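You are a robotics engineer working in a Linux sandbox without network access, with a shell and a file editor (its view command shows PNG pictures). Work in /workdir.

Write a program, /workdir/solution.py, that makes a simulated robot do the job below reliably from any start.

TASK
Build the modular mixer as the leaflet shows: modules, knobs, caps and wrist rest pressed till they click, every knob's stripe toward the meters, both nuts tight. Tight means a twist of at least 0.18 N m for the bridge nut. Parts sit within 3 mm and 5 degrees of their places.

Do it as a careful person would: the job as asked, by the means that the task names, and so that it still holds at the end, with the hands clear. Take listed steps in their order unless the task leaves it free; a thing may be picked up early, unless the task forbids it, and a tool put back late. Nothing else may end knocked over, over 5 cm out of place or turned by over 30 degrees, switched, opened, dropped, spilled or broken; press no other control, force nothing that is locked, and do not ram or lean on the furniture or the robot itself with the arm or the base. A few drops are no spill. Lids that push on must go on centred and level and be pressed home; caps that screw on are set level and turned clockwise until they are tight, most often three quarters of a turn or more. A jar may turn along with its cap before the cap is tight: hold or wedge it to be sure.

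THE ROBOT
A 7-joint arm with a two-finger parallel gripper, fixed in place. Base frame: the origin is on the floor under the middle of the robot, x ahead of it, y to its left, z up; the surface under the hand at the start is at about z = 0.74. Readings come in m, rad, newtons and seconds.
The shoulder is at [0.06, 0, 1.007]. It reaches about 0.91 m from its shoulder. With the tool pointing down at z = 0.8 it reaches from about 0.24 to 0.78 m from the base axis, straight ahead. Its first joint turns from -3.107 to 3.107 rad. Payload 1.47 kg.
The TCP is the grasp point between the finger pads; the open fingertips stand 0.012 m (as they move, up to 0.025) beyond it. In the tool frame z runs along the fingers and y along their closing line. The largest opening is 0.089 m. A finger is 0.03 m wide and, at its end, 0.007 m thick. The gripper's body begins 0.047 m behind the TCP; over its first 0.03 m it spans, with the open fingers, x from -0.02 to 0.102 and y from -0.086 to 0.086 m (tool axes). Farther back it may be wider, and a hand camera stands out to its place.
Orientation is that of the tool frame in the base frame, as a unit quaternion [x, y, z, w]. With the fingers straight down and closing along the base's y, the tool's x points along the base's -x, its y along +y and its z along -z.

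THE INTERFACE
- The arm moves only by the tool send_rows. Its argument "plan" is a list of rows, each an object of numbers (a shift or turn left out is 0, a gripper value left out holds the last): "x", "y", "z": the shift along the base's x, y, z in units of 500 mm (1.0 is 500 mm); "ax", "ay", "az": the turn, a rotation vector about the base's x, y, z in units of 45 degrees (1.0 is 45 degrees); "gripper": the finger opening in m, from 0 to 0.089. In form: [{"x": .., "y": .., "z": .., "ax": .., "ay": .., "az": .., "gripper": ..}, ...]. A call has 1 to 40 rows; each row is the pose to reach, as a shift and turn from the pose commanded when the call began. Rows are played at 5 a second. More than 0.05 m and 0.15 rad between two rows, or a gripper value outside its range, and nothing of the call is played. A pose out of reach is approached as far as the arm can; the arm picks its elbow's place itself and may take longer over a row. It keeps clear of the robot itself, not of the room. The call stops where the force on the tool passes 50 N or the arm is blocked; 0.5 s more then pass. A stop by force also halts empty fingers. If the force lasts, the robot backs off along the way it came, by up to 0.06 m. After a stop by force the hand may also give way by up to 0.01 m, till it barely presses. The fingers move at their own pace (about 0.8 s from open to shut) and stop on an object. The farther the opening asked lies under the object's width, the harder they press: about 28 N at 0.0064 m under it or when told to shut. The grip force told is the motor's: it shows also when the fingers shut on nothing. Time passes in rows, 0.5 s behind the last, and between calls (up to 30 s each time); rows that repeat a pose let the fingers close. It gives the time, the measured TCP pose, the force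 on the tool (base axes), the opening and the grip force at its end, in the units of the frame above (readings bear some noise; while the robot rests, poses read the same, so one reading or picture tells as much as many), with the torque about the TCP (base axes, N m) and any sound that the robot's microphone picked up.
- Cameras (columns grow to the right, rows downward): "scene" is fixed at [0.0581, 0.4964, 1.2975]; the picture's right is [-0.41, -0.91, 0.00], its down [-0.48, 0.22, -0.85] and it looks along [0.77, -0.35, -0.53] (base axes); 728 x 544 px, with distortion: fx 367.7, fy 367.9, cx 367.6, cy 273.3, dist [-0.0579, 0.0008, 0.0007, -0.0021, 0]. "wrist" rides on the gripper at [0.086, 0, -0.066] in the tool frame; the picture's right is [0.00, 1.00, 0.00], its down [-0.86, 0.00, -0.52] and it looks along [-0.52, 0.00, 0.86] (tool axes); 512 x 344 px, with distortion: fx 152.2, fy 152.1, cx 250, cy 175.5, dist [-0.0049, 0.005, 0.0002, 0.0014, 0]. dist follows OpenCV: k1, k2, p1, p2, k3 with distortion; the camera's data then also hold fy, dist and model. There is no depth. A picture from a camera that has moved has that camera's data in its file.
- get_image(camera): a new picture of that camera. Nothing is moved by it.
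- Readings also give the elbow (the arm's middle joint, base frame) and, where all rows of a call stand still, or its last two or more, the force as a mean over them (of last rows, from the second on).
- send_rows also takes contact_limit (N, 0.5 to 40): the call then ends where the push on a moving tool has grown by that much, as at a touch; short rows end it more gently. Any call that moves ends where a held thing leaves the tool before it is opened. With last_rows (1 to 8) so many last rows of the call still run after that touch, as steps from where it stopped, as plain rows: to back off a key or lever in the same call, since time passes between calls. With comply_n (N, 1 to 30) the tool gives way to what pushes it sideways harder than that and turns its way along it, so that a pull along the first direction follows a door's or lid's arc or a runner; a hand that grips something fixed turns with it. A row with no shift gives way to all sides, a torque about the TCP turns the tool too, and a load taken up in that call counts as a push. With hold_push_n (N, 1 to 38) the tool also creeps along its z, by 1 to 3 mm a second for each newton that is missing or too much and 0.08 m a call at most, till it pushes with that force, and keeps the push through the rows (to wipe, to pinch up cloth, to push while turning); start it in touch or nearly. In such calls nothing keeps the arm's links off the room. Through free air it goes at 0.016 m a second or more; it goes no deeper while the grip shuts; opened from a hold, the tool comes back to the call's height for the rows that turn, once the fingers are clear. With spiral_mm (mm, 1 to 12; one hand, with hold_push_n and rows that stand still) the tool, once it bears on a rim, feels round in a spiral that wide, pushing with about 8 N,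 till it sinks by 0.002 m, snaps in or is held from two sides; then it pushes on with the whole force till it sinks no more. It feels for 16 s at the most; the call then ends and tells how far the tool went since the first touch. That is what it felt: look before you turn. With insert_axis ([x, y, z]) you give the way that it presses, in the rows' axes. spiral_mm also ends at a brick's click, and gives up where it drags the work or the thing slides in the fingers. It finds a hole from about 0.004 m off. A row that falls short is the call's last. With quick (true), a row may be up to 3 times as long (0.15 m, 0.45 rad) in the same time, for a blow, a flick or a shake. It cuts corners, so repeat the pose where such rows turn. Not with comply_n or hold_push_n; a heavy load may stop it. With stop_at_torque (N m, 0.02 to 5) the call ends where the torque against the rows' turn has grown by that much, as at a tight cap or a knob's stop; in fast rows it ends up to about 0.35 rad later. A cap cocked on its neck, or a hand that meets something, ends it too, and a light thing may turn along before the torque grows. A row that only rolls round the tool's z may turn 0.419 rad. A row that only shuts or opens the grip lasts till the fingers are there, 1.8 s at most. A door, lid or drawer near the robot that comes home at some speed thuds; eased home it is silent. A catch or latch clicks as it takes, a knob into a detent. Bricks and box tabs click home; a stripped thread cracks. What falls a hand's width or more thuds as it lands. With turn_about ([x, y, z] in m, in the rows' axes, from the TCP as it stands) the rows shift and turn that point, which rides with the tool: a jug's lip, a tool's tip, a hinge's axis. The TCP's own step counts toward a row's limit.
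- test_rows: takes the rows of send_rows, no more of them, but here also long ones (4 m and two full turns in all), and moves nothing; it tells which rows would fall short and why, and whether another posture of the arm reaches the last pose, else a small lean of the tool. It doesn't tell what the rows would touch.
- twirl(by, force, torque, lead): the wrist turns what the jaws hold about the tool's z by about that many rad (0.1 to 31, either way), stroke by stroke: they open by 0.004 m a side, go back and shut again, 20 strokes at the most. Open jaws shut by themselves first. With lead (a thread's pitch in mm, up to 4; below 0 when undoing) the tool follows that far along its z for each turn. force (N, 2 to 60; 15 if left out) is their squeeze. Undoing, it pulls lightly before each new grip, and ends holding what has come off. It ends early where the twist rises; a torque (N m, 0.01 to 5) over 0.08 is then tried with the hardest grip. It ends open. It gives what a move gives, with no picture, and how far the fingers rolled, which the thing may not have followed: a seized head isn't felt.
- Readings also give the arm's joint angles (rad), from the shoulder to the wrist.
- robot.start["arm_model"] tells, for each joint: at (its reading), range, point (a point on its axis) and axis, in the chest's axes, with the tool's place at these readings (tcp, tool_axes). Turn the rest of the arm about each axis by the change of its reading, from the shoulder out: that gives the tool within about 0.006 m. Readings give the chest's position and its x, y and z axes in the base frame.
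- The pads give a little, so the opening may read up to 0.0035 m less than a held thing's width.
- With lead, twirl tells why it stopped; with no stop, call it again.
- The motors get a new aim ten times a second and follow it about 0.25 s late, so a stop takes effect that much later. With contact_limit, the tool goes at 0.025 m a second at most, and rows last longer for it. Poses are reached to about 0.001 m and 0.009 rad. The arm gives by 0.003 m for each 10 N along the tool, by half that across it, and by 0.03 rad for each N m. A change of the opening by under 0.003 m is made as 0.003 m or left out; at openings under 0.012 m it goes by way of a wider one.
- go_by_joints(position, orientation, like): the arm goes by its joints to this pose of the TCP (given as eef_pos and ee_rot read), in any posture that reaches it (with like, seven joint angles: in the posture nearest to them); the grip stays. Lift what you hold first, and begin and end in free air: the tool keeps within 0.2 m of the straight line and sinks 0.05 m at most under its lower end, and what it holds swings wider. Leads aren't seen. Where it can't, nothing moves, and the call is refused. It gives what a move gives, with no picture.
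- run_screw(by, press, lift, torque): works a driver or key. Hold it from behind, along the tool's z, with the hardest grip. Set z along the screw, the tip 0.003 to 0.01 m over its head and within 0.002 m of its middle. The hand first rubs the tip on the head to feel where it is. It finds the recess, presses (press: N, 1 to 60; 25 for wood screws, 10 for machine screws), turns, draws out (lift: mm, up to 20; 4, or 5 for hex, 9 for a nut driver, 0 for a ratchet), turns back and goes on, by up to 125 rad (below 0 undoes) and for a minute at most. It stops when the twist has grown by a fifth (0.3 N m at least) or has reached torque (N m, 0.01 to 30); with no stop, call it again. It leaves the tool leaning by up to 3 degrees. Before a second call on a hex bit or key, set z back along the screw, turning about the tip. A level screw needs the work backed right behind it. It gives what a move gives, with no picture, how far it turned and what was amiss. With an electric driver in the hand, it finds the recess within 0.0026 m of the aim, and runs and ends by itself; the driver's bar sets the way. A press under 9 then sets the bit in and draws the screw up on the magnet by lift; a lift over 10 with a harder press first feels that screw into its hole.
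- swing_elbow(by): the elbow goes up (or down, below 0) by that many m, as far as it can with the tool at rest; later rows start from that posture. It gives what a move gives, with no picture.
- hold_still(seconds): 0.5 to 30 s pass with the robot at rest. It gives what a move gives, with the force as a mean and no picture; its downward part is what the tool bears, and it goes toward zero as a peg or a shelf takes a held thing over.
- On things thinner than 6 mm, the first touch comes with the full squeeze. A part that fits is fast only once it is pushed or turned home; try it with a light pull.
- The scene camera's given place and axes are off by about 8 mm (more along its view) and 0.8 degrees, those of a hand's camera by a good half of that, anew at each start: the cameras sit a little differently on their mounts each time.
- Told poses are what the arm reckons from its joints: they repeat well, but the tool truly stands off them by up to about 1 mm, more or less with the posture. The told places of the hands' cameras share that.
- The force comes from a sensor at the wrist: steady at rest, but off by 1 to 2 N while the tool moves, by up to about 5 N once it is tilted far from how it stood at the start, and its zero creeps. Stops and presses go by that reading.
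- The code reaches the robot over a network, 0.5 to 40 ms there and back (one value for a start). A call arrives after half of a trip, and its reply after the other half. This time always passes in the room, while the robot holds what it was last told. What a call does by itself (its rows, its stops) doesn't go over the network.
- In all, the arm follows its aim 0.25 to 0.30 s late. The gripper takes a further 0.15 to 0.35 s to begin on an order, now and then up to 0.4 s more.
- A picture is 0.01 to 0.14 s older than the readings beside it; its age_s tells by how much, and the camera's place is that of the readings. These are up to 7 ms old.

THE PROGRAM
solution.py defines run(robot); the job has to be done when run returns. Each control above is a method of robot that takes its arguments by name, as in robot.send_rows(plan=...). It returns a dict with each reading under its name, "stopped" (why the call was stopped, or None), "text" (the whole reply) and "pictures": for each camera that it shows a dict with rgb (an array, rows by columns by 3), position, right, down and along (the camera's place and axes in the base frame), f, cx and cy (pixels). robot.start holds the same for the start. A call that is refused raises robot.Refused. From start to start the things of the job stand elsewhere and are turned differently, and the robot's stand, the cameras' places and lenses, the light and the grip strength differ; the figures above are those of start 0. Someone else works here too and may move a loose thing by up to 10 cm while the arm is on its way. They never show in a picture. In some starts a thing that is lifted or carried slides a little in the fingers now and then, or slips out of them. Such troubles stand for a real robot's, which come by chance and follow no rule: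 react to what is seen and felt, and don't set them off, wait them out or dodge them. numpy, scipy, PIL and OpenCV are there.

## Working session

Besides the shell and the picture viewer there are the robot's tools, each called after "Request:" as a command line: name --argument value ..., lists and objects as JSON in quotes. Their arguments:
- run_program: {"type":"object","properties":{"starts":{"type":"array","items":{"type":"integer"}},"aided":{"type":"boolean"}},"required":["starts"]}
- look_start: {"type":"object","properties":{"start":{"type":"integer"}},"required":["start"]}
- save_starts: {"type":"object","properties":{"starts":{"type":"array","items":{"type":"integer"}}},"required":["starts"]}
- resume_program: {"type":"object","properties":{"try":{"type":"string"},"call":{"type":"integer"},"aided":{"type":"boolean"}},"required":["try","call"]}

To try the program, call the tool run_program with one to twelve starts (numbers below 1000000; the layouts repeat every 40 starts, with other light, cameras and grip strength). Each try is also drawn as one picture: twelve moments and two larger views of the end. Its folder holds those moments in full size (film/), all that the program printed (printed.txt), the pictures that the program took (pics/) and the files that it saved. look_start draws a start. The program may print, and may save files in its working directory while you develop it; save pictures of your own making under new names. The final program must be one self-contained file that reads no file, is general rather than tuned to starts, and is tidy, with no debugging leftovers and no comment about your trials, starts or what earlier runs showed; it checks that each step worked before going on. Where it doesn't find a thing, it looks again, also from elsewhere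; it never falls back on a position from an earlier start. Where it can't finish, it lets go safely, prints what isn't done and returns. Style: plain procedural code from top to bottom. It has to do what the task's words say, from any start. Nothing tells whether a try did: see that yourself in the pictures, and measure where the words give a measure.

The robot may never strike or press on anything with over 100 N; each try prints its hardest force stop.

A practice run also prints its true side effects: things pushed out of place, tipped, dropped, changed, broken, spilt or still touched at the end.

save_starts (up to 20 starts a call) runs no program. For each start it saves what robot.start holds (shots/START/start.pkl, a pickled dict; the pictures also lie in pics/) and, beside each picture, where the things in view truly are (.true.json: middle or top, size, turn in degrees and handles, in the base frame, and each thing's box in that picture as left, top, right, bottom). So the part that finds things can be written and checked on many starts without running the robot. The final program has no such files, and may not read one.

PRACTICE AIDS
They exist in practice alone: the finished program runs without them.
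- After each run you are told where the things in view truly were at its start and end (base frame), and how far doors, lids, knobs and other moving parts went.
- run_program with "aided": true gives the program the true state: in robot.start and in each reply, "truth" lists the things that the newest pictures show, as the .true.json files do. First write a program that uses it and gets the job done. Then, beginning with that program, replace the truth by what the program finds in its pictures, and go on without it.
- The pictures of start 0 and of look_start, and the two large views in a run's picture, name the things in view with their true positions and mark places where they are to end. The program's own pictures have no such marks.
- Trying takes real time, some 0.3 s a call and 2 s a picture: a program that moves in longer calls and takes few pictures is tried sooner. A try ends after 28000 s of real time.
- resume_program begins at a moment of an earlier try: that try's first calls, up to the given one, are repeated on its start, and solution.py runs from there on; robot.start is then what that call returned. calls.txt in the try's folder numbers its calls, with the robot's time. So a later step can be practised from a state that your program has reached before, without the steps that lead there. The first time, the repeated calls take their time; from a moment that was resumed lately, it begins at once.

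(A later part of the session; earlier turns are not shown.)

View /workdir/v/t.png

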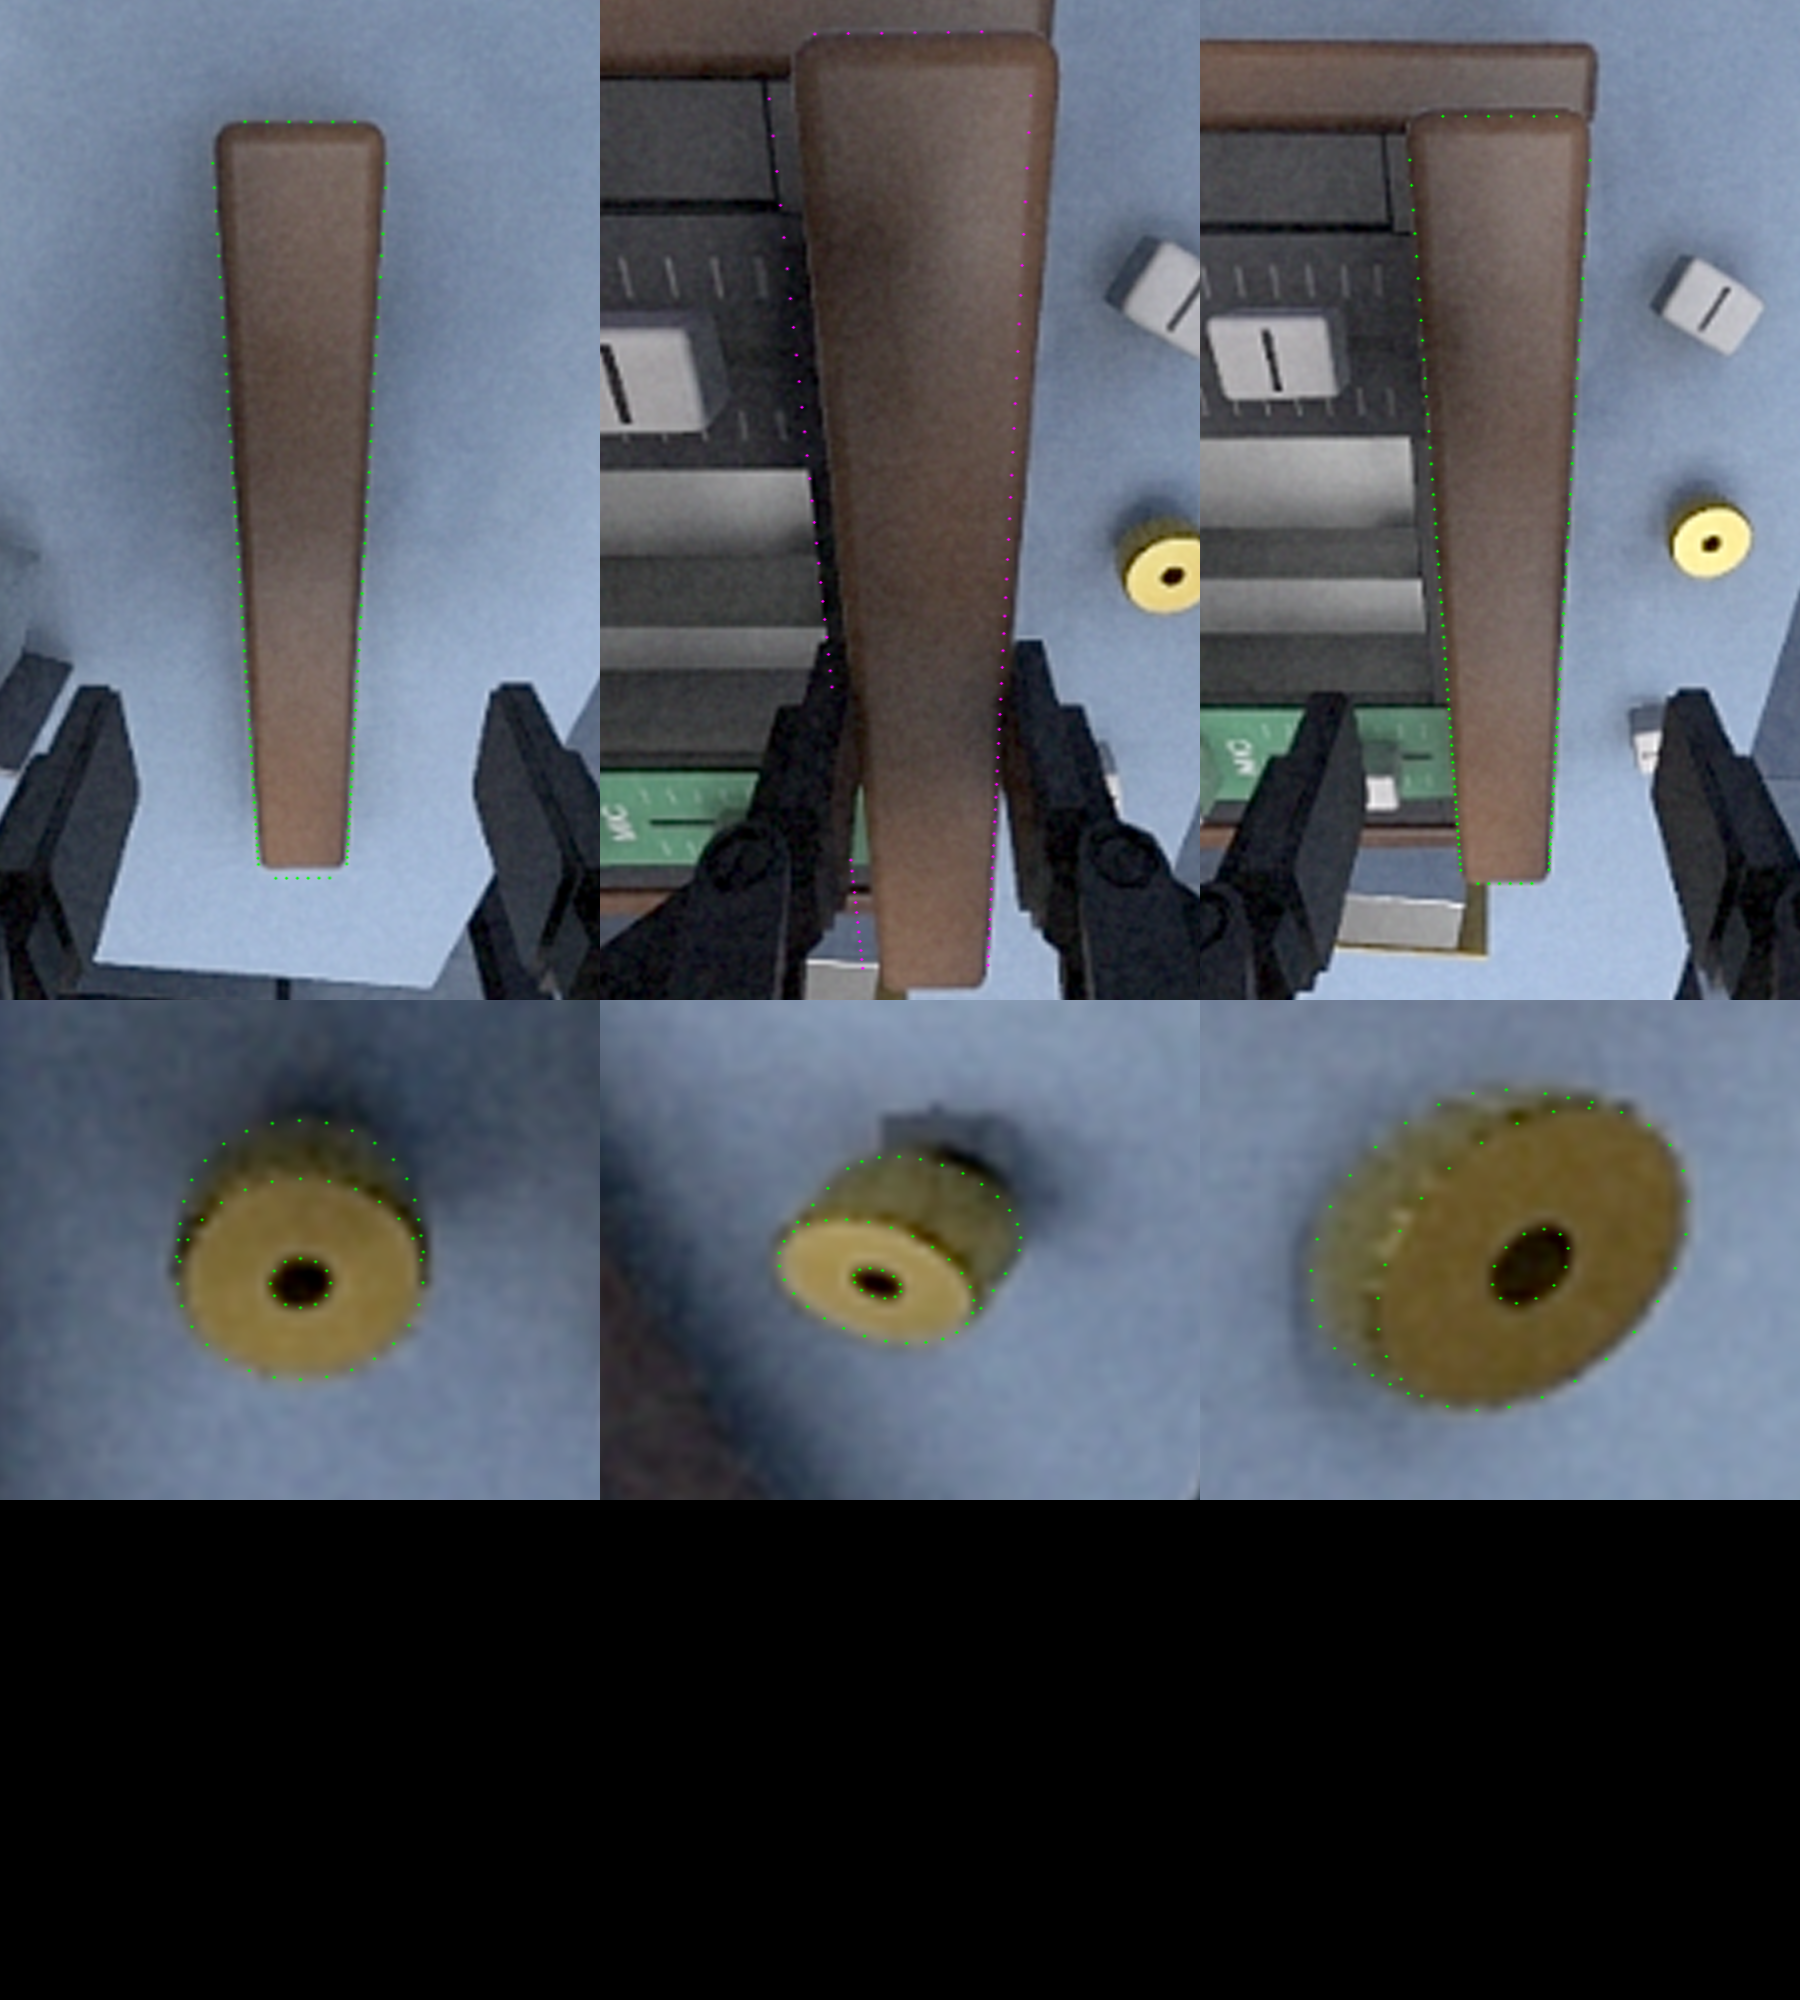

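```bash
cd /workdir; ls -la . dev; wc -l dev/*.py; cat dev/core_models.py
```

```text
.:
total 60
drwxr-xr-x  8 agent agent  4096 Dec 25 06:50 .
drwxr-xr-x 22 root  root   4096 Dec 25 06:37 ..
drwxr-xr-x  2 agent agent  4096 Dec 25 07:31 dev
drwxr-xr-x  2 agent agent  4096 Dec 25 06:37 pics
drwxr-xr-x 24 agent agent  4096 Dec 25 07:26 runs
drwxr-xr-x 42 agent agent  4096 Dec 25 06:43 shots
-rw-r--r--  1 agent agent 23417 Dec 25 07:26 solution.py
drwxr-xr-x  3 agent agent  4096 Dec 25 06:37 start0
drwxr-xr-x  2 agent agent  4096 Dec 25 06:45 v

dev:
total 176
drwxr-xr-x 2 agent agent  4096 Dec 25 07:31 .
drwxr-xr-x 8 agent agent  4096 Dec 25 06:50 ..
-rw-r--r-- 1 agent agent   832 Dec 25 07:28 c1.py
-rw-r--r-- 1 agent agent   936 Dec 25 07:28 c2.py
-rw-r--r-- 1 agent agent   964 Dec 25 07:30 c3.py
-rw-r--r-- 1 agent agent  1358 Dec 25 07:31 c4.py
-rw-r--r-- 1 agent agent  4547 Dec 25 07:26 core_arm.py
-rw-r--r-- 1 agent agent   896 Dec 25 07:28 core_cal.py
-rw-r--r-- 1 agent agent 11083 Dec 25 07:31 core_fit.py
-rw-r--r-- 1 agent agent  9317 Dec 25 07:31 core_models.py
-rw-r--r-- 1 agent agent   176 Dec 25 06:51 d6.npy
-rw-r--r-- 1 agent agent   215 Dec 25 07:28 data.py
-rw-r--r-- 1 agent agent  3017 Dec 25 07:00 devtools.py
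-rw-r--r-- 1 agent agent  2030 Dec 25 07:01 e1.py
-rw-r--r-- 1 agent agent  1360 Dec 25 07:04 e2.py
-rw-r--r-- 1 agent agent  1736 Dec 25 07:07 e3.py
-rw-r--r-- 1 agent agent  2794 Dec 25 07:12 e4.py
-rw-r--r-- 1 agent agent  1220 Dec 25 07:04 e_common.py
-rw-r--r-- 1 agent agent  4449 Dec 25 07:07 exp_move.py
-rw-r--r-- 1 agent agent   280 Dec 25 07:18 lg.sh
-rw-r--r-- 1 agent agent  2842 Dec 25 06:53 lib0.py
-rw-r--r-- 1 agent agent    89 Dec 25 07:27 load.py
-rw-r--r-- 1 agent agent   236 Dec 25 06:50 m1.py
-rw-r--r-- 1 agent agent  2122 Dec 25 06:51 m2.py
-rw-r--r-- 1 agent agent   264 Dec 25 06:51 m3.py
-rw-r--r-- 1 agent agent   450 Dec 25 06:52 m4.py
-rw-r--r-- 1 agent agent   586 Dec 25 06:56 m5.py
-rw-r--r-- 1 agent agent  1144 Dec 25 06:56 m6.py
-rw-r--r-- 1 agent agent   602 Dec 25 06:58 m7.py
-rw-r--r-- 1 agent agent    94 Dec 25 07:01 mk.sh
-rw-r--r-- 1 agent agent   802 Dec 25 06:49 mont.py
-rw-r--r-- 1 agent agent   256 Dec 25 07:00 mount6.npy
-rw-r--r-- 1 agent agent  1418 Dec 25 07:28 mounts.pkl
-rw-r--r-- 1 agent agent  1160 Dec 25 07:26 s1.py
-rw-r--r-- 1 agent agent   715 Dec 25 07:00 t1.py
-rw-r--r-- 1 agent agent  1318 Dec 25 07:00 t2.py
-rw-r--r-- 1 agent agent  1365 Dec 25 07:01 t3.py
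-rw-r--r-- 1 agent agent  3329 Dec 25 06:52 vis.py
   15 dev/c1.py
   17 dev/c2.py
   10 dev/c3.py
   19 dev/c4.py
  105 dev/core_arm.py
   17 dev/core_cal.py
  224 dev/core_fit.py
  206 dev/core_models.py
    4 dev/data.py
   50 dev/devtools.py
   37 dev/e1.py
   23 dev/e2.py
   27 dev/e3.py
   42 dev/e4.py
   24 dev/e_common.py
   75 dev/exp_move.py
   58 dev/lib0.py
    2 dev/load.py
    5 dev/m1.py
   38 dev/m2.py
    5 dev/m3.py
    8 dev/m4.py
   10 dev/m5.py
   21 dev/m6.py
   15 dev/m7.py
   17 dev/mont.py
   18 dev/s1.py
   12 dev/t1.py
   23 dev/t2.py
   18 dev/t3.py
   59 dev/vis.py
 1204 total
import cv2
import numpy as np
from scipy import ndimage
from scipy.spatial.transform import Rotation

TABLE = 0.74
MM = 0.001
UP = np.array([0.0, 0.0, 1.0])
BAYS = {"mic": -66, "guitar": -22, "line": 22, "master": 66}

state = {}
things = []


# ---------------------------------------------------------------- poses

def pose(position=(0, 0, 0), turn=(0, 0, 0)):
    """A 4 x 4 pose from a position and a rotation vector or matrix."""
    out = np.eye(4)
    turn = np.asarray(turn, float)
    out[:3, :3] = turn if turn.ndim == 2 else cv2.Rodrigues(turn)[0]
    out[:3, 3] = position
    return out


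def inverse(a):
    return pose(-a[:3, :3].T @ a[:3, 3], a[:3, :3].T)


def apply(a, points):
    return points @ a[:3, :3].T + a[:3, 3]


def shifted(a, by):
    return pose(a[:3, 3] + by, a[:3, :3])


def turn_between(a, b):
    return Rotation.from_matrix(b[:3, :3] @ a[:3, :3].T).as_rotvec()


def heading(v):
    return np.arctan2(v[1], v[0])


def wrap(angle):
    return (angle + np.pi) % (2 * np.pi) - np.pi


def flat(x, y, yaw, z=TABLE):
    return pose((x, y, z), (0, 0, yaw))


def local(x, y, z):
    return pose(np.array([x, y, z]) * MM)


# ---------------------------------------------------------------- the parts, in mm

def line(a, b, gap, n1=(0, 0, 0), n2=(0, 0, 0), rounding=0.0):
    """Edge samples: point, direction, the normals of the two faces that meet there, and the edge's radius."""
    a, b = np.array(a, float), np.array(b, float)
    length = np.linalg.norm(b - a)
    n = max(1, int(round(length / gap)))
    return [np.r_[(a + (b - a) * (i + 0.5) / n) * MM, (b - a) / length, n1, n2, rounding * MM] for i in range(n)]


def outline(x0, x1, y0, y1, z, gap):
    c = [(x0, y0, z), (x1, y0, z), (x1, y1, z), (x0, y1, z)]
    return sum((line(c[i - 1], c[i], gap) for i in range(4)), [])


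def box_edges(box, gap, rounding=0.0):
    out, eye = [], np.eye(3)
    inner = np.array(box) + rounding * np.array([1, -1, 1, -1, 1, -1])
    for i, j, k in ((0, 1, 2), (1, 2, 0), (2, 0, 1)):
        for sj, sk in ((0, 0), (0, 1), (1, 0), (1, 1)):
            a = eye[j] * inner[2 * j + sj] + eye[k] * inner[2 * k + sk]
            if box[2 * i + 1] - box[2 * i] > 4:
                out += line(a + eye[i] * (inner[2 * i] + 1), a + eye[i] * (inner[2 * i + 1] - 1),
                            gap, eye[j] * (2 * sj - 1), eye[k] * (2 * sk - 1), rounding)
    return out


def circle(count):
    return [np.array([np.cos(a), np.sin(a), 0]) for a in np.arange(count) * 2 * np.pi / count]


def ring(x, y, z, radius, count, face=0):
    return [np.r_[(np.array([x, y, z]) + radius * r) * MM, np.cross(UP, r), face * UP, abs(face) * r, 0]
            for r in circle(count)]


def mark(points, beside, normal):
    """Samples of a mark: a point on it, a step across it to either side, its face's normal."""
    return [np.r_[np.array(p) * MM, np.array(beside) * MM, normal] for p in points]


def hole(x, y, z, face, beside):
    return sum((mark([(x, y, z)], beside * r, face * UP) for r in circle(12)[:6]), [])


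def model(boxes, edges, cones=(), hides=None, marks=(), pinches=()):
    """boxes: the solid; cones: (x, y, z0, r0, z1, r1) whose flanks show as edges;
    pinches: (centre, closing axis, width, how far the fingertips may pass the centre, from most to least)."""
    boxes = np.array(boxes, float) * MM
    low, high = boxes[:, 0::2].min(0), boxes[:, 1::2].max(0)
    corners = np.array([[b[i], b[2 + j], b[4 + k]] for b in boxes for i in (0, 1) for j in (0, 1) for k in (0, 1)])
    return {"boxes": boxes, "hides": boxes if hides is None else np.array(hides, float) * MM, "corners": corners,
            "edges": np.array(edges), "cones": np.array(cones, float).reshape(-1, 6) * MM,
            "marks": np.array(marks).reshape(-1, 9), "middle": (low + high) / 2, "half": (high - low) / 2,
            "pinches": [(np.array(c) * MM, np.array(a, float), w * MM, np.array(d) * MM) for c, a, w, d in pinches]}


def frame_model():
    walls = [(-116.5, -89.5, -123, 123, 0, 41), (89.5, 116.5, -123, 123, 0, 41),
             (-116.5, -105, -123, 123, 0, 45), (105, 116.5, -123, 123, 0, 45),
             (-105, 105, -122, -83, 0, 41), (-105, 105, 79, 122, 0, 41),
             (-105, 105, -122, -97.5, 0, 45), (-105, 105, 93.5, 122, 0, 45), (-105, 105, -122, 122, 0, 6)]
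    walls += [(x - 1, x + 1, -83, 79, 0, 37) for x in (-44, 0, 44)]
    edges = []
    for s in (-1, 1):
        walls += [(s * 88 - 3, s * 88 + 3, 103, 109, 45, 85), (s * 70 - 2.5, s * 70 + 2.5, -109.5, -104.5, 45, 53)]
        edges += line((s * 116.5, -117, 44.1), (s * 116.5, 117, 44.1), 7, UP, (s, 0, 0))
        edges += line((s * 116.5, -117, 0.7), (s * 116.5, 117, 0.7), 10, -UP, (s, 0, 0))
        edges += line((-102, s * 121.6, 0), (102, s * 121.6, 0), 10, -UP, (0, s, 0))
        edges += line((s * 105, -120, 45), (s * 105, -99, 45), 4) + line((s * 105, 95, 45), (s * 105, 120, 45), 4)
        edges += line((-102, s * 121.6, 45), (102, s * 121.6, 45), 6, UP, (0, s, 0))
        edges += line((s * 89.5, -78, 41), (s * 89.5, 75, 41), 7)
        edges += line((-85, s * 81 - 2, 41), (85, s * 81 - 2, 41), 7)
    for x in BAYS.values():
        edges += outline(x - 12, x + 12, 60.5, 65.7, 19, 6)
    return model(walls, edges, [(s * 88, 106.7, 50, 2.7, 82, 2.7) for s in (-1, 1)])


def module_model():
    plate, tab = (-21.4, 21.4, -94.6, 94.6, 34.2, 37), (-11.8, 11.8, -6, 0, 37, 56.5)
    stem = (-1.5, 1.5, -62, -54, 37, 47)
    cans = [(-19.9, 19.9, -79.3, 50, 0.2, 34), (-19.9, 19.9, 50, 79.3, 12.6, 34)]
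    edges = box_edges(plate, 4) + box_edges(tab, 3) + box_edges(stem, 3) + box_edges(cans[0], 6) + box_edges(cans[1], 5)
    edges += outline(-1.8, 1.8, -80, -25, 37, 6) + ring(0, 62, 38, 5.3, 10) + ring(0, 28, 38, 5.3, 10)
    return model([plate, tab, stem, *cans] + [(-2.5, 2.5, y - 2.5, y + 2.5, 37, 49) for y in (28, 62)], edges,
                 [(0, y, 40, 2.5, 48, 2.5) for y in (28, 62)],
                 pinches=[((0, -3, 55), (0, 1, 0), 8, (15, 12, 9, 6, 3)), ((0, -3, 50), (1, 0, 0), 24, (10, 7, 4, 1)),
                          ((0, -30, 18.6), (0, 0, 1), 37, (4, 0, -4))])


def bridge_model():
    body = (-103.7, 103.7, -17.8, 17.8, 0, 30)
    edges, dials = box_edges(body, 5), []
    for s in (-1, 1):
        edges += outline(s * 32.3 - 30.2, s * 32.3 + 30.2, -15.3, 10.8, 30, 5) + ring(s * 87.5, 3.5, 30, 3.7, 10)
        edges += ring(s * 87.5, 3.5, 0, 3.7, 10)
        dials += mark([(0, y, 30) for y in (-11, -5, 1, 7)], (s * 9, 0, 0), UP)
        dials += mark([(0, -17.8, z) for z in (7, 12, 18, 23)], (s * 9, 0, 0), (0, -1, 0))
    return model([body], edges, marks=dials, pinches=[((0, 0, 15), (0, 1, 0), 36, (3, 0, -3, -6)),
                                                      ((0, 0, 15), (0, 0, 1), 30, (3, 0, -3, -6))])


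def rest_model():
    body = (-104, 104, -15, 15, 0, 18)
    return model([body], box_edges(body, 3.5, 3.0), hides=[(-103, 103, -14, 14, 1, 17)],
                 marks=hole(-70, 0, 0, -1, 6) + hole(70, 0, 0, -1, 6),
                 pinches=[((0, 0, 9), (0, 1, 0), 30, (5, 2, -1, -4)), ((0, 0, 9), (0, 0, 1), 18, (5, 2, -1, -4))])


def knob_model():
    edges = ring(0, 0, 17.8, 8.1, 24) + ring(0, 0, 0, 9.5, 20, -1)
    edges += line((-1.2, 0.5, 18), (-1.2, 8.5, 18), 1) + line((1.2, 0.5, 18), (1.2, 8.5, 18), 1)
    return model([(-9.2, 9.2, -9.2, 9.2, 0, 18)], edges, [(0, 0, 1, 9.5, 16, 8.7)], [(-6, 6, -6, 6, 0, 18)],
                 hole(0, 0, 0, -1, 6.5), [((0, 0, 9), r, 18.7, (5, 2, 0, -2, -4)) for r in circle(16)[:8]])


def cap_model():
    body = (-8, 8, -12, 12, 0, 16)
    return model([body], box_edges(body, 2, 1.5) + outline(-6, 6, -1, 1, 16, 2), hides=[(-7.5, 7.5, -11.5, 11.5, 0, 16)],
                 marks=mark([(x, 0, 16) for x in (-5, -3, -1, 1, 3, 5)], (0, 4, 0), UP)
                 + mark([(0, y, 0) for y in (-2.5, -1.5, -0.5, 0.5, 1.5, 2.5)], (4.5, 0, 0), -UP),
                 pinches=[((0, 0, 8), axis, width, (4, 2, 0, -2, -4)) for axis, width in zip(np.eye(3), (16, 24, 16))])


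def nut_model():
    edges = ring(0, 0, 16, 12.2, 28) + ring(0, 0, 16, 3, 12) + ring(0, 0, 5, 12.4, 28, -1) + ring(0, 0, 0, 3, 12)
    return model([(-12.6, 12.6, -12.6, 12.6, 5, 16), (-7, 7, -7, 7, 0, 5)], edges, [(0, 0, 6, 12.5, 15, 12.5)],
                 [(-8.7, 8.7, -8.7, 8.7, 5, 16), (-5, 5, -5, 5, 0, 5)], hole(0, 0, 16, 1, 8),
                 [((0, 0, 10.5), r, 26, (5, 2, 0, -2)) for r in circle(16)[:8]])


MODELS = {"frame": frame_model(), "module": module_model(), "bridge": bridge_model(), "rest": rest_model(),
          "knob": knob_model(), "cap": cap_model(), "nut": nut_model()}


def fingertip(width):
    """How far the fingertips stand beyond the TCP at this opening."""
    return float(np.interp(width, [0, 0.02, 0.04, 0.06, 0.075, 0.089], [24.5, 25, 24.1, 20.9, 17.2, 12.3])) * MM


def hand_boxes(width):
    """The fingers and the gripper's body as boxes in the tool frame."""
    tip, w = fingertip(width), width / 2
    boxes = [(-0.04, 0.04, -0.056, 0.056, -0.16, -0.047)]
    for a, b, z0, z1 in ((0, 0.007, -0.018, 0), (0, 0.012, -0.043, -0.018), (0, 0.022, -0.055, -0.043),
                         (0, 0.047, -0.09, -0.055)):
        boxes += [(-0.015, 0.015, w + a, w + b, tip + z0, tip + z1), (-0.015, 0.015, -w - b, -w - a, tip + z0, tip + z1)]
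    return np.array(boxes)
```

```bash
cd /workdir; cat dev/core_fit.py dev/core_cal.py dev/core_arm.py
```

```text
# ---------------------------------------------------------------- pictures

CAMERA_MOUNT = pose((0.0865, 0, -0.066), np.array([[0, -0.8558, -0.5173], [1, 0, 0], [0, -0.5173, 0.8558]]))


def make_shot(picture, width=None):
    """A picture with its camera; a hand camera's picture comes with the finger opening."""
    u, _, v = np.linalg.svd(np.column_stack([picture["right"], picture["down"], picture["along"]]))
    told = pose(picture["position"], u @ v)
    shot = {"rgb": np.float32(picture["rgb"]), "told": told, "width": width, "dist": np.array(picture["dist"], float),
            "k": np.array([[picture["f"], 0, picture["cx"]], [0, picture["fy"], picture["cy"]], [0, 0, 1]], float)}
    if width is not None:
        shot["tool"] = told @ inverse(CAMERA_MOUNT)
    return shot


def camera(shot):
    return shot["told"] @ state["mount"] if "tool" in shot else shot["told"]


def project(shot, points):
    """Pixels of points in the base frame; points out of the camera's sight land far off the picture."""
    p = apply(inverse(camera(shot)), points)
    z = np.maximum(p[..., 2], 1e-3)
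    x, y = p[..., 0] / z, p[..., 1] / z
    r = np.minimum(x * x + y * y, 5.0 if "tool" in shot else 2.5)
    k1, k2, p1, p2, k3 = shot["dist"]
    s = 1 + r * (k1 + r * (k2 + r * k3))
    u = np.stack([x * s + 2 * p1 * x * y + p2 * (r + 2 * x * x), y * s + 2 * p2 * x * y + p1 * (r + 2 * y * y)], -1)
    return np.where(p[..., 2:] > 0.01, u * shot["k"][[0, 1], [0, 1]] + shot["k"][:2, 2], -1e4)


def in_picture(shot, pixels, margin=3):
    size = np.array(shot["rgb"].shape[1::-1])
    return np.all((pixels > margin) & (pixels < size - 1 - margin), -1)


def sample(image, pixels):
    grid = np.float32(np.clip(pixels, -1e4, 1e4)).reshape(len(pixels), -1, 2)
    out = cv2.remap(image, grid[..., 0], grid[..., 1], cv2.INTER_CUBIC, borderMode=cv2.BORDER_REPLICATE)
    return out.reshape(pixels.shape[:-1] + image.shape[2:])


def behind(boxes, place, eye, points, grow):
    """Which points the boxes hide from the eye."""
    back = inverse(place)
    start = apply(back, eye)
    way = apply(back, points) - start
    way[np.abs(way) < 1e-9] = 1e-9
    t0 = (boxes[:, None, 0::2] - grow - start) / way
    t1 = (boxes[:, None, 1::2] + grow - start) / way
    enter, leave = np.minimum(t0, t1).max(2), np.maximum(t0, t1).min(2)
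    return np.any((enter < leave) & (enter < 1) & (leave > 0), 0)


def place_in(thing, shot):
    """Where a thing stood when the picture was taken."""
    return shot["tool"] @ thing["grip"] if "grip" in thing and "tool" in shot else thing["pose"]


def visible(shot, points, own=None):
    eye = camera(shot)[:3, 3]
    seen = in_picture(shot, project(shot, points))
    if "tool" in shot:
        seen &= ~behind(hand_boxes(shot["width"]), shot["tool"], eye, points, 0.0 if own and "grip" in own else 0.0015)
    for other in things:
        if other is not own and other.get("pose") is not None and (own is None or other.get("as") is not own.get("as", 0)):
            place = place_in(other, shot)
            if np.linalg.norm(place[:2, 3] - points[0, :2]) < 0.45:
                seen &= ~behind(MODELS[other["kind"]]["hides"], place, eye, points, -0.0006)
    if own is not None:
        seen &= ~behind(MODELS[own["kind"]]["hides"], place_in(own, shot), eye, points, -0.0007)
    return seen


# ---------------------------------------------------------------- fitting a part to its edges

def edge_points(thing, shot):
    """The model's edge samples that this picture shows: points and directions in the base frame."""
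    shape, place = MODELS[thing["kind"]], place_in(thing, shot)
    eye = apply(inverse(place), camera(shot)[:3, 3])
    e = shape["edges"]
    sight = eye - e[:, :3]
    rim = np.cross(e[:, 3:6], sight)
    rim *= (np.sign(np.sum(rim * (e[:, 6:9] + e[:, 9:12]), 1)) * e[:, 12] / (np.linalg.norm(rim, axis=1) + 1e-9))[:, None]
    e = np.hstack([e[:, :3] + rim, e[:, 3:6]])[np.sum(sight * e[:, 6:9], 1) * np.sum(sight * e[:, 9:12], 1) <= 0]
    for x, y, z0, r0, z1, r1 in shape["cones"]:
        away = np.hypot(eye[0] - x, eye[1] - y)
        lean = (r0 + (r1 - r0) * (eye[2] - z0) / (z1 - z0)) / max(away, 1e-6)
        if abs(lean) < 0.6:
            for a in heading(eye - (x, y, 0)) + np.arccos(lean) * np.array([-1, 1]):
                p, q = np.array([[x + r * np.cos(a), y + r * np.sin(a), z] for z, r in ((z0, r0), (z1, r1))])
                e = np.vstack([e, np.array(line(p / MM, q / MM, 3))[:, :6]])
    points, ways = apply(place, e[:, :3]), e[:, 3:] @ place[:3, :3].T
    seen = visible(shot, points, thing)
    return points[seen], ways[seen]


def edge_profiles(thing, shot, pixels_out):
    """For each visible sample: edge strength across it, and its pixel shift for a shift of the point."""
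    points, ways = edge_points(thing, shot)
    at = project(shot, points)
    slope = np.stack([project(shot, points + 1e-4 * axis) - at for axis in np.eye(3)], -1) / 1e-4
    along = np.einsum("nij,nj->ni", slope, ways)
    length = np.linalg.norm(along, axis=1)
    keep = length > 0.2 * np.linalg.norm(slope, axis=(1, 2))
    points, at, slope, along = points[keep], at[keep], slope[keep], along[keep] / length[keep, None]
    if not len(points):
        return points, np.zeros((0, 3)), np.zeros((0, 8 * pixels_out + 1))
    across = along[:, ::-1] * (-1, 1)
    offsets = np.arange(-4 * pixels_out - 3, 4 * pixels_out + 4) / 4
    spread = (-0.7, 0, 0.7) if MODELS[thing["kind"]]["half"].max() < 0.02 else (-2, -1, 0, 1, 2)
    values = np.mean([sample(shot["rgb"], (at + s * along)[:, None] + offsets[:, None] * across[:, None])
                      for s in spread], 0)
    level = ndimage.uniform_filter1d(values.mean(2), 33, axis=1, mode="nearest")[:, 3:-3] + 25
    strength = np.linalg.norm(values[:, 6:] - values[:, :-6], axis=2) / level
    return points, np.einsum("ni,nij->nj", across, slope), strength


def edge_shifts(strength, radius):
    """Offset in pixels of the best edge near each sample, and how much it counts."""
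    middle = strength.shape[1] // 2
    offsets = (np.arange(strength.shape[1]) - middle) / 4
    peak = np.zeros(strength.shape, bool)
    peak[:, 1:-1] = (strength[:, 1:-1] >= strength[:, :-2]) & (strength[:, 1:-1] > strength[:, 2:])
    worth = strength ** 2 / (strength ** 2 + 0.15 ** 2)
    merit = peak * np.sqrt(strength) * worth * np.exp(-0.5 * (offsets / radius) ** 2)
    best = np.clip(merit.argmax(1), 1, len(offsets) - 2)
    rows = np.arange(len(best))
    a, b, c = strength[rows, best - 1], strength[rows, best], strength[rows, best + 1]
    fine = np.clip(0.5 * (a - c) / np.minimum(a - 2 * b + c, -1e-9), -0.5, 0.5)
    return offsets[best] + fine / 4, worth[rows, best] * peak[rows, best]


def pose_slopes(points, gain, centre, axes):
    return np.hstack([gain @ axes, np.cross(points - centre, gain) @ axes])


def pivot(thing, shot):
    """The point and the axes that a thing's corrections refer to: the base's, or the tool's if it is held."""
    place = place_in(thing, shot)
    if "grip" in thing:
        return apply(shot["tool"], np.array([0, 0, 0.018])), shot["tool"][:3, :3]
    return apply(place, MODELS[thing["kind"]]["middle"]), np.eye(3)


def correct(thing, shot, step):
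    centre, axes = pivot(thing, shot)
    change = pose(centre + axes @ step[:3], axes @ step[3:]) @ pose(-centre)
    moved = change @ place_in(thing, shot)
    if "grip" in thing:
        thing["grip"] = inverse(shot["tool"]) @ moved
    thing["pose"] = moved


def search(thing, shots, spans):
    """Move a thing to where its edges match best; spans maps an axis (0 to 5) to how far to look."""
    size = MODELS[thing["kind"]]["half"].max()
    slopes, tables, out = [], [], 1
    for shot in shots:
        distance = np.linalg.norm(camera(shot)[:3, 3] - place_in(thing, shot)[:3, 3])
        reach = sum((v if i < 3 else v * size) ** 2 for i, v in spans.items()) ** 0.5
        out = max(out, int(min(40, 1.5 * reach * shot["k"][0, 0] / distance + 3)))
    for shot in shots:
        points, gain, strength = edge_profiles(thing, shot, out)
        slopes.append(pose_slopes(points, gain, *pivot(thing, shot))[:, list(spans)])
        tables.append(strength / (strength + 0.25))
    slopes, table = np.vstack(slopes), np.vstack(tables)
    if len(table) < 8:
        return
    pick = np.linspace(0, len(table) - 1, min(len(table), 400)).astype(int)
    slopes, table = slopes[pick], ndimage.uniform_filter1d(table[pick], 3, axis=1)
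    counts = [int(np.clip(v * np.percentile(np.abs(s), 85) / 0.9, 1, 14)) for v, s in zip(spans.values(), slopes.T)]
    grid = np.stack(np.meshgrid(*[np.linspace(-v, v, 2 * n + 1) for v, n in zip(spans.values(), counts)]), -1)
    grid = grid.reshape(-1, len(spans))
    scores = np.concatenate([
        table[np.arange(len(table)), np.clip(np.rint(4 * (part @ slopes.T + out)).astype(int), 0, 8 * out)].mean(1)
        for part in np.array_split(grid, len(grid) // 2000 + 1)])
    step = np.zeros(6)
    step[list(spans)] = grid[np.argmax(scores * (1 - 0.03 * np.sum((grid / list(spans.values())) ** 2, 1)))]
    correct(thing, shots[0], step)


def refine(group, shots, freedom, mount=False):
    """Least squares on the edges of the things, and of the camera's mount if asked; sets each thing's match."""
    freedom = np.maximum(np.tile(freedom, len(group)), 1e-7)
    widths = np.r_[freedom, [0.004] * 3 + [0.008] * 3 if mount else [1e-7] * 6]
    total = np.zeros(len(widths))
    for radius in (1.5, 1.0, 0.7, 0.6):
        normal, pull = np.diag(widths ** -2.0), -total / widths ** 2
        for i, thing in enumerate(group):
            found, count = 0.0, 0
            for shot in shots:
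                points, gain, strength = edge_profiles(thing, shot, 3)
                if not len(points):
                    continue
                offsets, worth = edge_shifts(strength, radius)
                slopes = np.zeros((len(points), len(widths)))
                slopes[:, 6 * i:6 * i + 6] = pose_slopes(points, gain, *pivot(thing, shot))
                slopes[:, -6:] = -pose_slopes(points, gain, camera(shot)[:3, 3], camera(shot)[:3, :3])
                weight = worth / (1 + (offsets / radius) ** 2) ** 2 / 0.5 ** 2
                normal += slopes.T @ (slopes * weight[:, None])
                pull += slopes.T @ (weight * offsets)
                found += np.sum(worth * np.exp(-0.5 * (offsets / 0.7) ** 2))
                count += len(points)
            thing["match"] = found / max(count, 0.25 * len(MODELS[thing["kind"]]["edges"]))
        step = np.linalg.solve(normal, pull)
        total += step
        for i, thing in enumerate(group):
            correct(thing, shots[0], step[6 * i:6 * i + 6])
        if mount:
            state["mount"] = state["mount"] @ pose(step[-6:-3], step[-3:])


ON_TABLE = (0.005, 0.005, 0, 0, 0, 0.1)


def fit_lying(thing, shots, span, turn):
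    """Fit a thing that rests on a level surface."""
    search(thing, shots, {0: span, 1: span, 5: turn} if turn else {0: span, 1: span})
    refine([thing], shots, ON_TABLE)
    return thing["match"]



def calibrate(frame, shots):
    """Find how the camera sits on the hand from pictures of the frame, taken with the hand turned all ways."""
    for span in (0.016, 0.006, 0.003):
        start, rows, shifts, turns = frame["pose"], [], [], []
        for shot in shots:
            search(frame, [shot], {0: span, 1: span, 2: span, 5: 2 * span})
            rows.append(np.hstack([np.eye(3)[:, :2], -camera(shot)[:3, :3]]))
            shifts.append(frame["pose"][:3, 3] - start[:3, 3])
            turns.append(turn_between(start, frame["pose"]))
            frame["pose"] = start
        step = np.linalg.lstsq(np.vstack(rows), np.concatenate(shifts), rcond=None)[0]
        frame["pose"] = shifted(start, np.r_[step[:2], 0]) @ pose(turn=np.median(turns, 0))
        state["mount"] = state["mount"] @ pose(step[2:])
    for _ in range(2):
        refine([frame], shots, ON_TABLE, mount=True)


# ---------------------------------------------------------------- the arm

SHOULDER = np.array([0.06, 0.0, 1.007])
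WIDE = 0.089


def wrist(position, axis):
    """The wrist's distance from the shoulder, and where the tool's x points when the last joint is at zero."""
    p = position - 0.247 * axis - SHOULDER
    out = p - axis * (p @ axis)
    return np.hypot(np.linalg.norm(out) - 0.076, p @ axis), out / np.linalg.norm(out)


def spin_of(tool):
    out = wrist(tool[:3, 3], tool[:3, 2])[1]
    return np.arctan2(np.cross(tool[:3, 0], out) @ tool[:3, 2], out @ tool[:3, 0])


def tool_at(position, axis, spin):
    axis = axis / np.linalg.norm(axis)
    out = wrist(position, axis)[1]
    x = out * np.cos(spin) + np.cross(out, axis) * np.sin(spin)
    return pose(position, np.column_stack([x, np.cross(axis, x), axis]))


def reachable(tool):
    stretch = wrist(tool[:3, 3], tool[:3, 2])[0]
    behind_tool = tool[:3, 3] - 0.2 * tool[:3, 2]
    return (0.16 < stretch < 0.636 and abs(spin_of(tool)) < 2.75
            and min(np.hypot(*tool[:2, 3]), np.hypot(*behind_tool[:2])) > 0.24)


def take_reading(reply):
    state["reply"], state["width"] = reply, reply["width"]
    state["tool"] = pose(reply["eef_pos"] + state["bias"], Rotation.from_quat(reply["ee_rot"]).as_matrix())
    if "heard" in reply["text"]:
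        state["heard"] += reply["text"].split("heard")[1].splitlines()[0]
    return reply


def play(poses, opening=None, **limits):
    """Send poses as rows; returns why the arm stopped early, or None."""
    for first in range(0, len(poses), 40):
        rows, aim = [], state["aim"]
        for target in poses[first:first + 40]:
            values = np.r_[(target[:3, 3] - aim[:3, 3]) / 0.5, turn_between(aim, target) / (np.pi / 4)]
            rows.append(dict(zip(("x", "y", "z", "ax", "ay", "az"), values.tolist())))
            if opening is not None:
                rows[-1]["gripper"] = float(opening)
        reply = take_reading(state["robot"].send_rows(plan=rows, **limits))
        stopped = reply["stopped"] or ("out of reach" if "out of reach" in reply["text"] else None)
        astray = np.linalg.norm(state["tool"][:3, 3] - target[:3, 3]) > 0.002
        state["aim"] = state["tool"] if stopped or astray or "hold_push_n" in limits else target
        if stopped:
            return stopped
    return None


def straight(a, b, step=0.04, turn_step=0.13):
    shift, turn = b[:3, 3] - a[:3, 3], turn_between(a, b)
    count = int(max(np.linalg.norm(shift) / step, np.linalg.norm(turn) / turn_step)) + 1
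    return [pose(a[:3, 3] + shift * s, pose(turn=turn * s)[:3, :3] @ a[:3, :3]) for s in np.arange(1, count + 1) / count]


def move(target, opening=None, step=0.04, **limits):
    return play(straight(state["aim"], target, step) + [target], opening, **limits)


def set_grip(opening):
    return play([state["aim"]] * 3, opening)


def sweep(a, b):
    """Poses from a to b on an arc round the base, with the last joint kept within its range."""
    ends = np.array([[heading(t[:3, 3]), np.hypot(*t[:2, 3]), t[2, 3], *t[:3, 2], spin_of(t)] for t in (a, b)])
    count = int(max(np.linalg.norm(a[:3, 3] - b[:3, 3]) / 0.02, np.linalg.norm(turn_between(a, b)) / 0.12)) + 1
    while True:
        poses = [tool_at(np.array([v[1] * np.cos(v[0]), v[1] * np.sin(v[0]), v[2]]), v[3:6], v[6])
                 for v in np.linspace(ends[0], ends[1], count + 1)]
        if max(np.linalg.norm(turn_between(p, q)) for p, q in zip(poses, poses[1:])) < 0.13:
            return poses
        count += count // 4 + 1


def look():
    """A picture from the hand's camera."""
    shot = make_shot(state["robot"].get_image(camera="wrist")["pictures"]["wrist"], state["width"])
    change = shot["tool"][:3, 3] - state["tool"][:3, 3]
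    state["bias"], state["aim"], state["tool"] = state["bias"] + change, shifted(state["aim"], change), shot["tool"]
    return shot


def outward(azimuth, radius, height, tilt, spin=0.0):
    out = np.array([np.cos(azimuth), np.sin(azimuth), 0])
    return tool_at(out * radius + UP * height, out * np.sin(tilt) - UP * np.cos(tilt), spin)


def unwind(target):
    """Go to a pose high over the table in the plain posture: elbow up, last joint near its middle."""
    take_reading(state["robot"].go_by_joints(
        position=(target[:3, 3] - state["bias"]).tolist(), orientation=Rotation.from_matrix(target[:3, :3]).as_quat().tolist(),
        like=[float(heading(target[:3, 3] - SHOULDER)), 0.0, 0.0, 2.0, 0.0, 1.0, -float(spin_of(target))]))
    state["aim"] = state["tool"]
```

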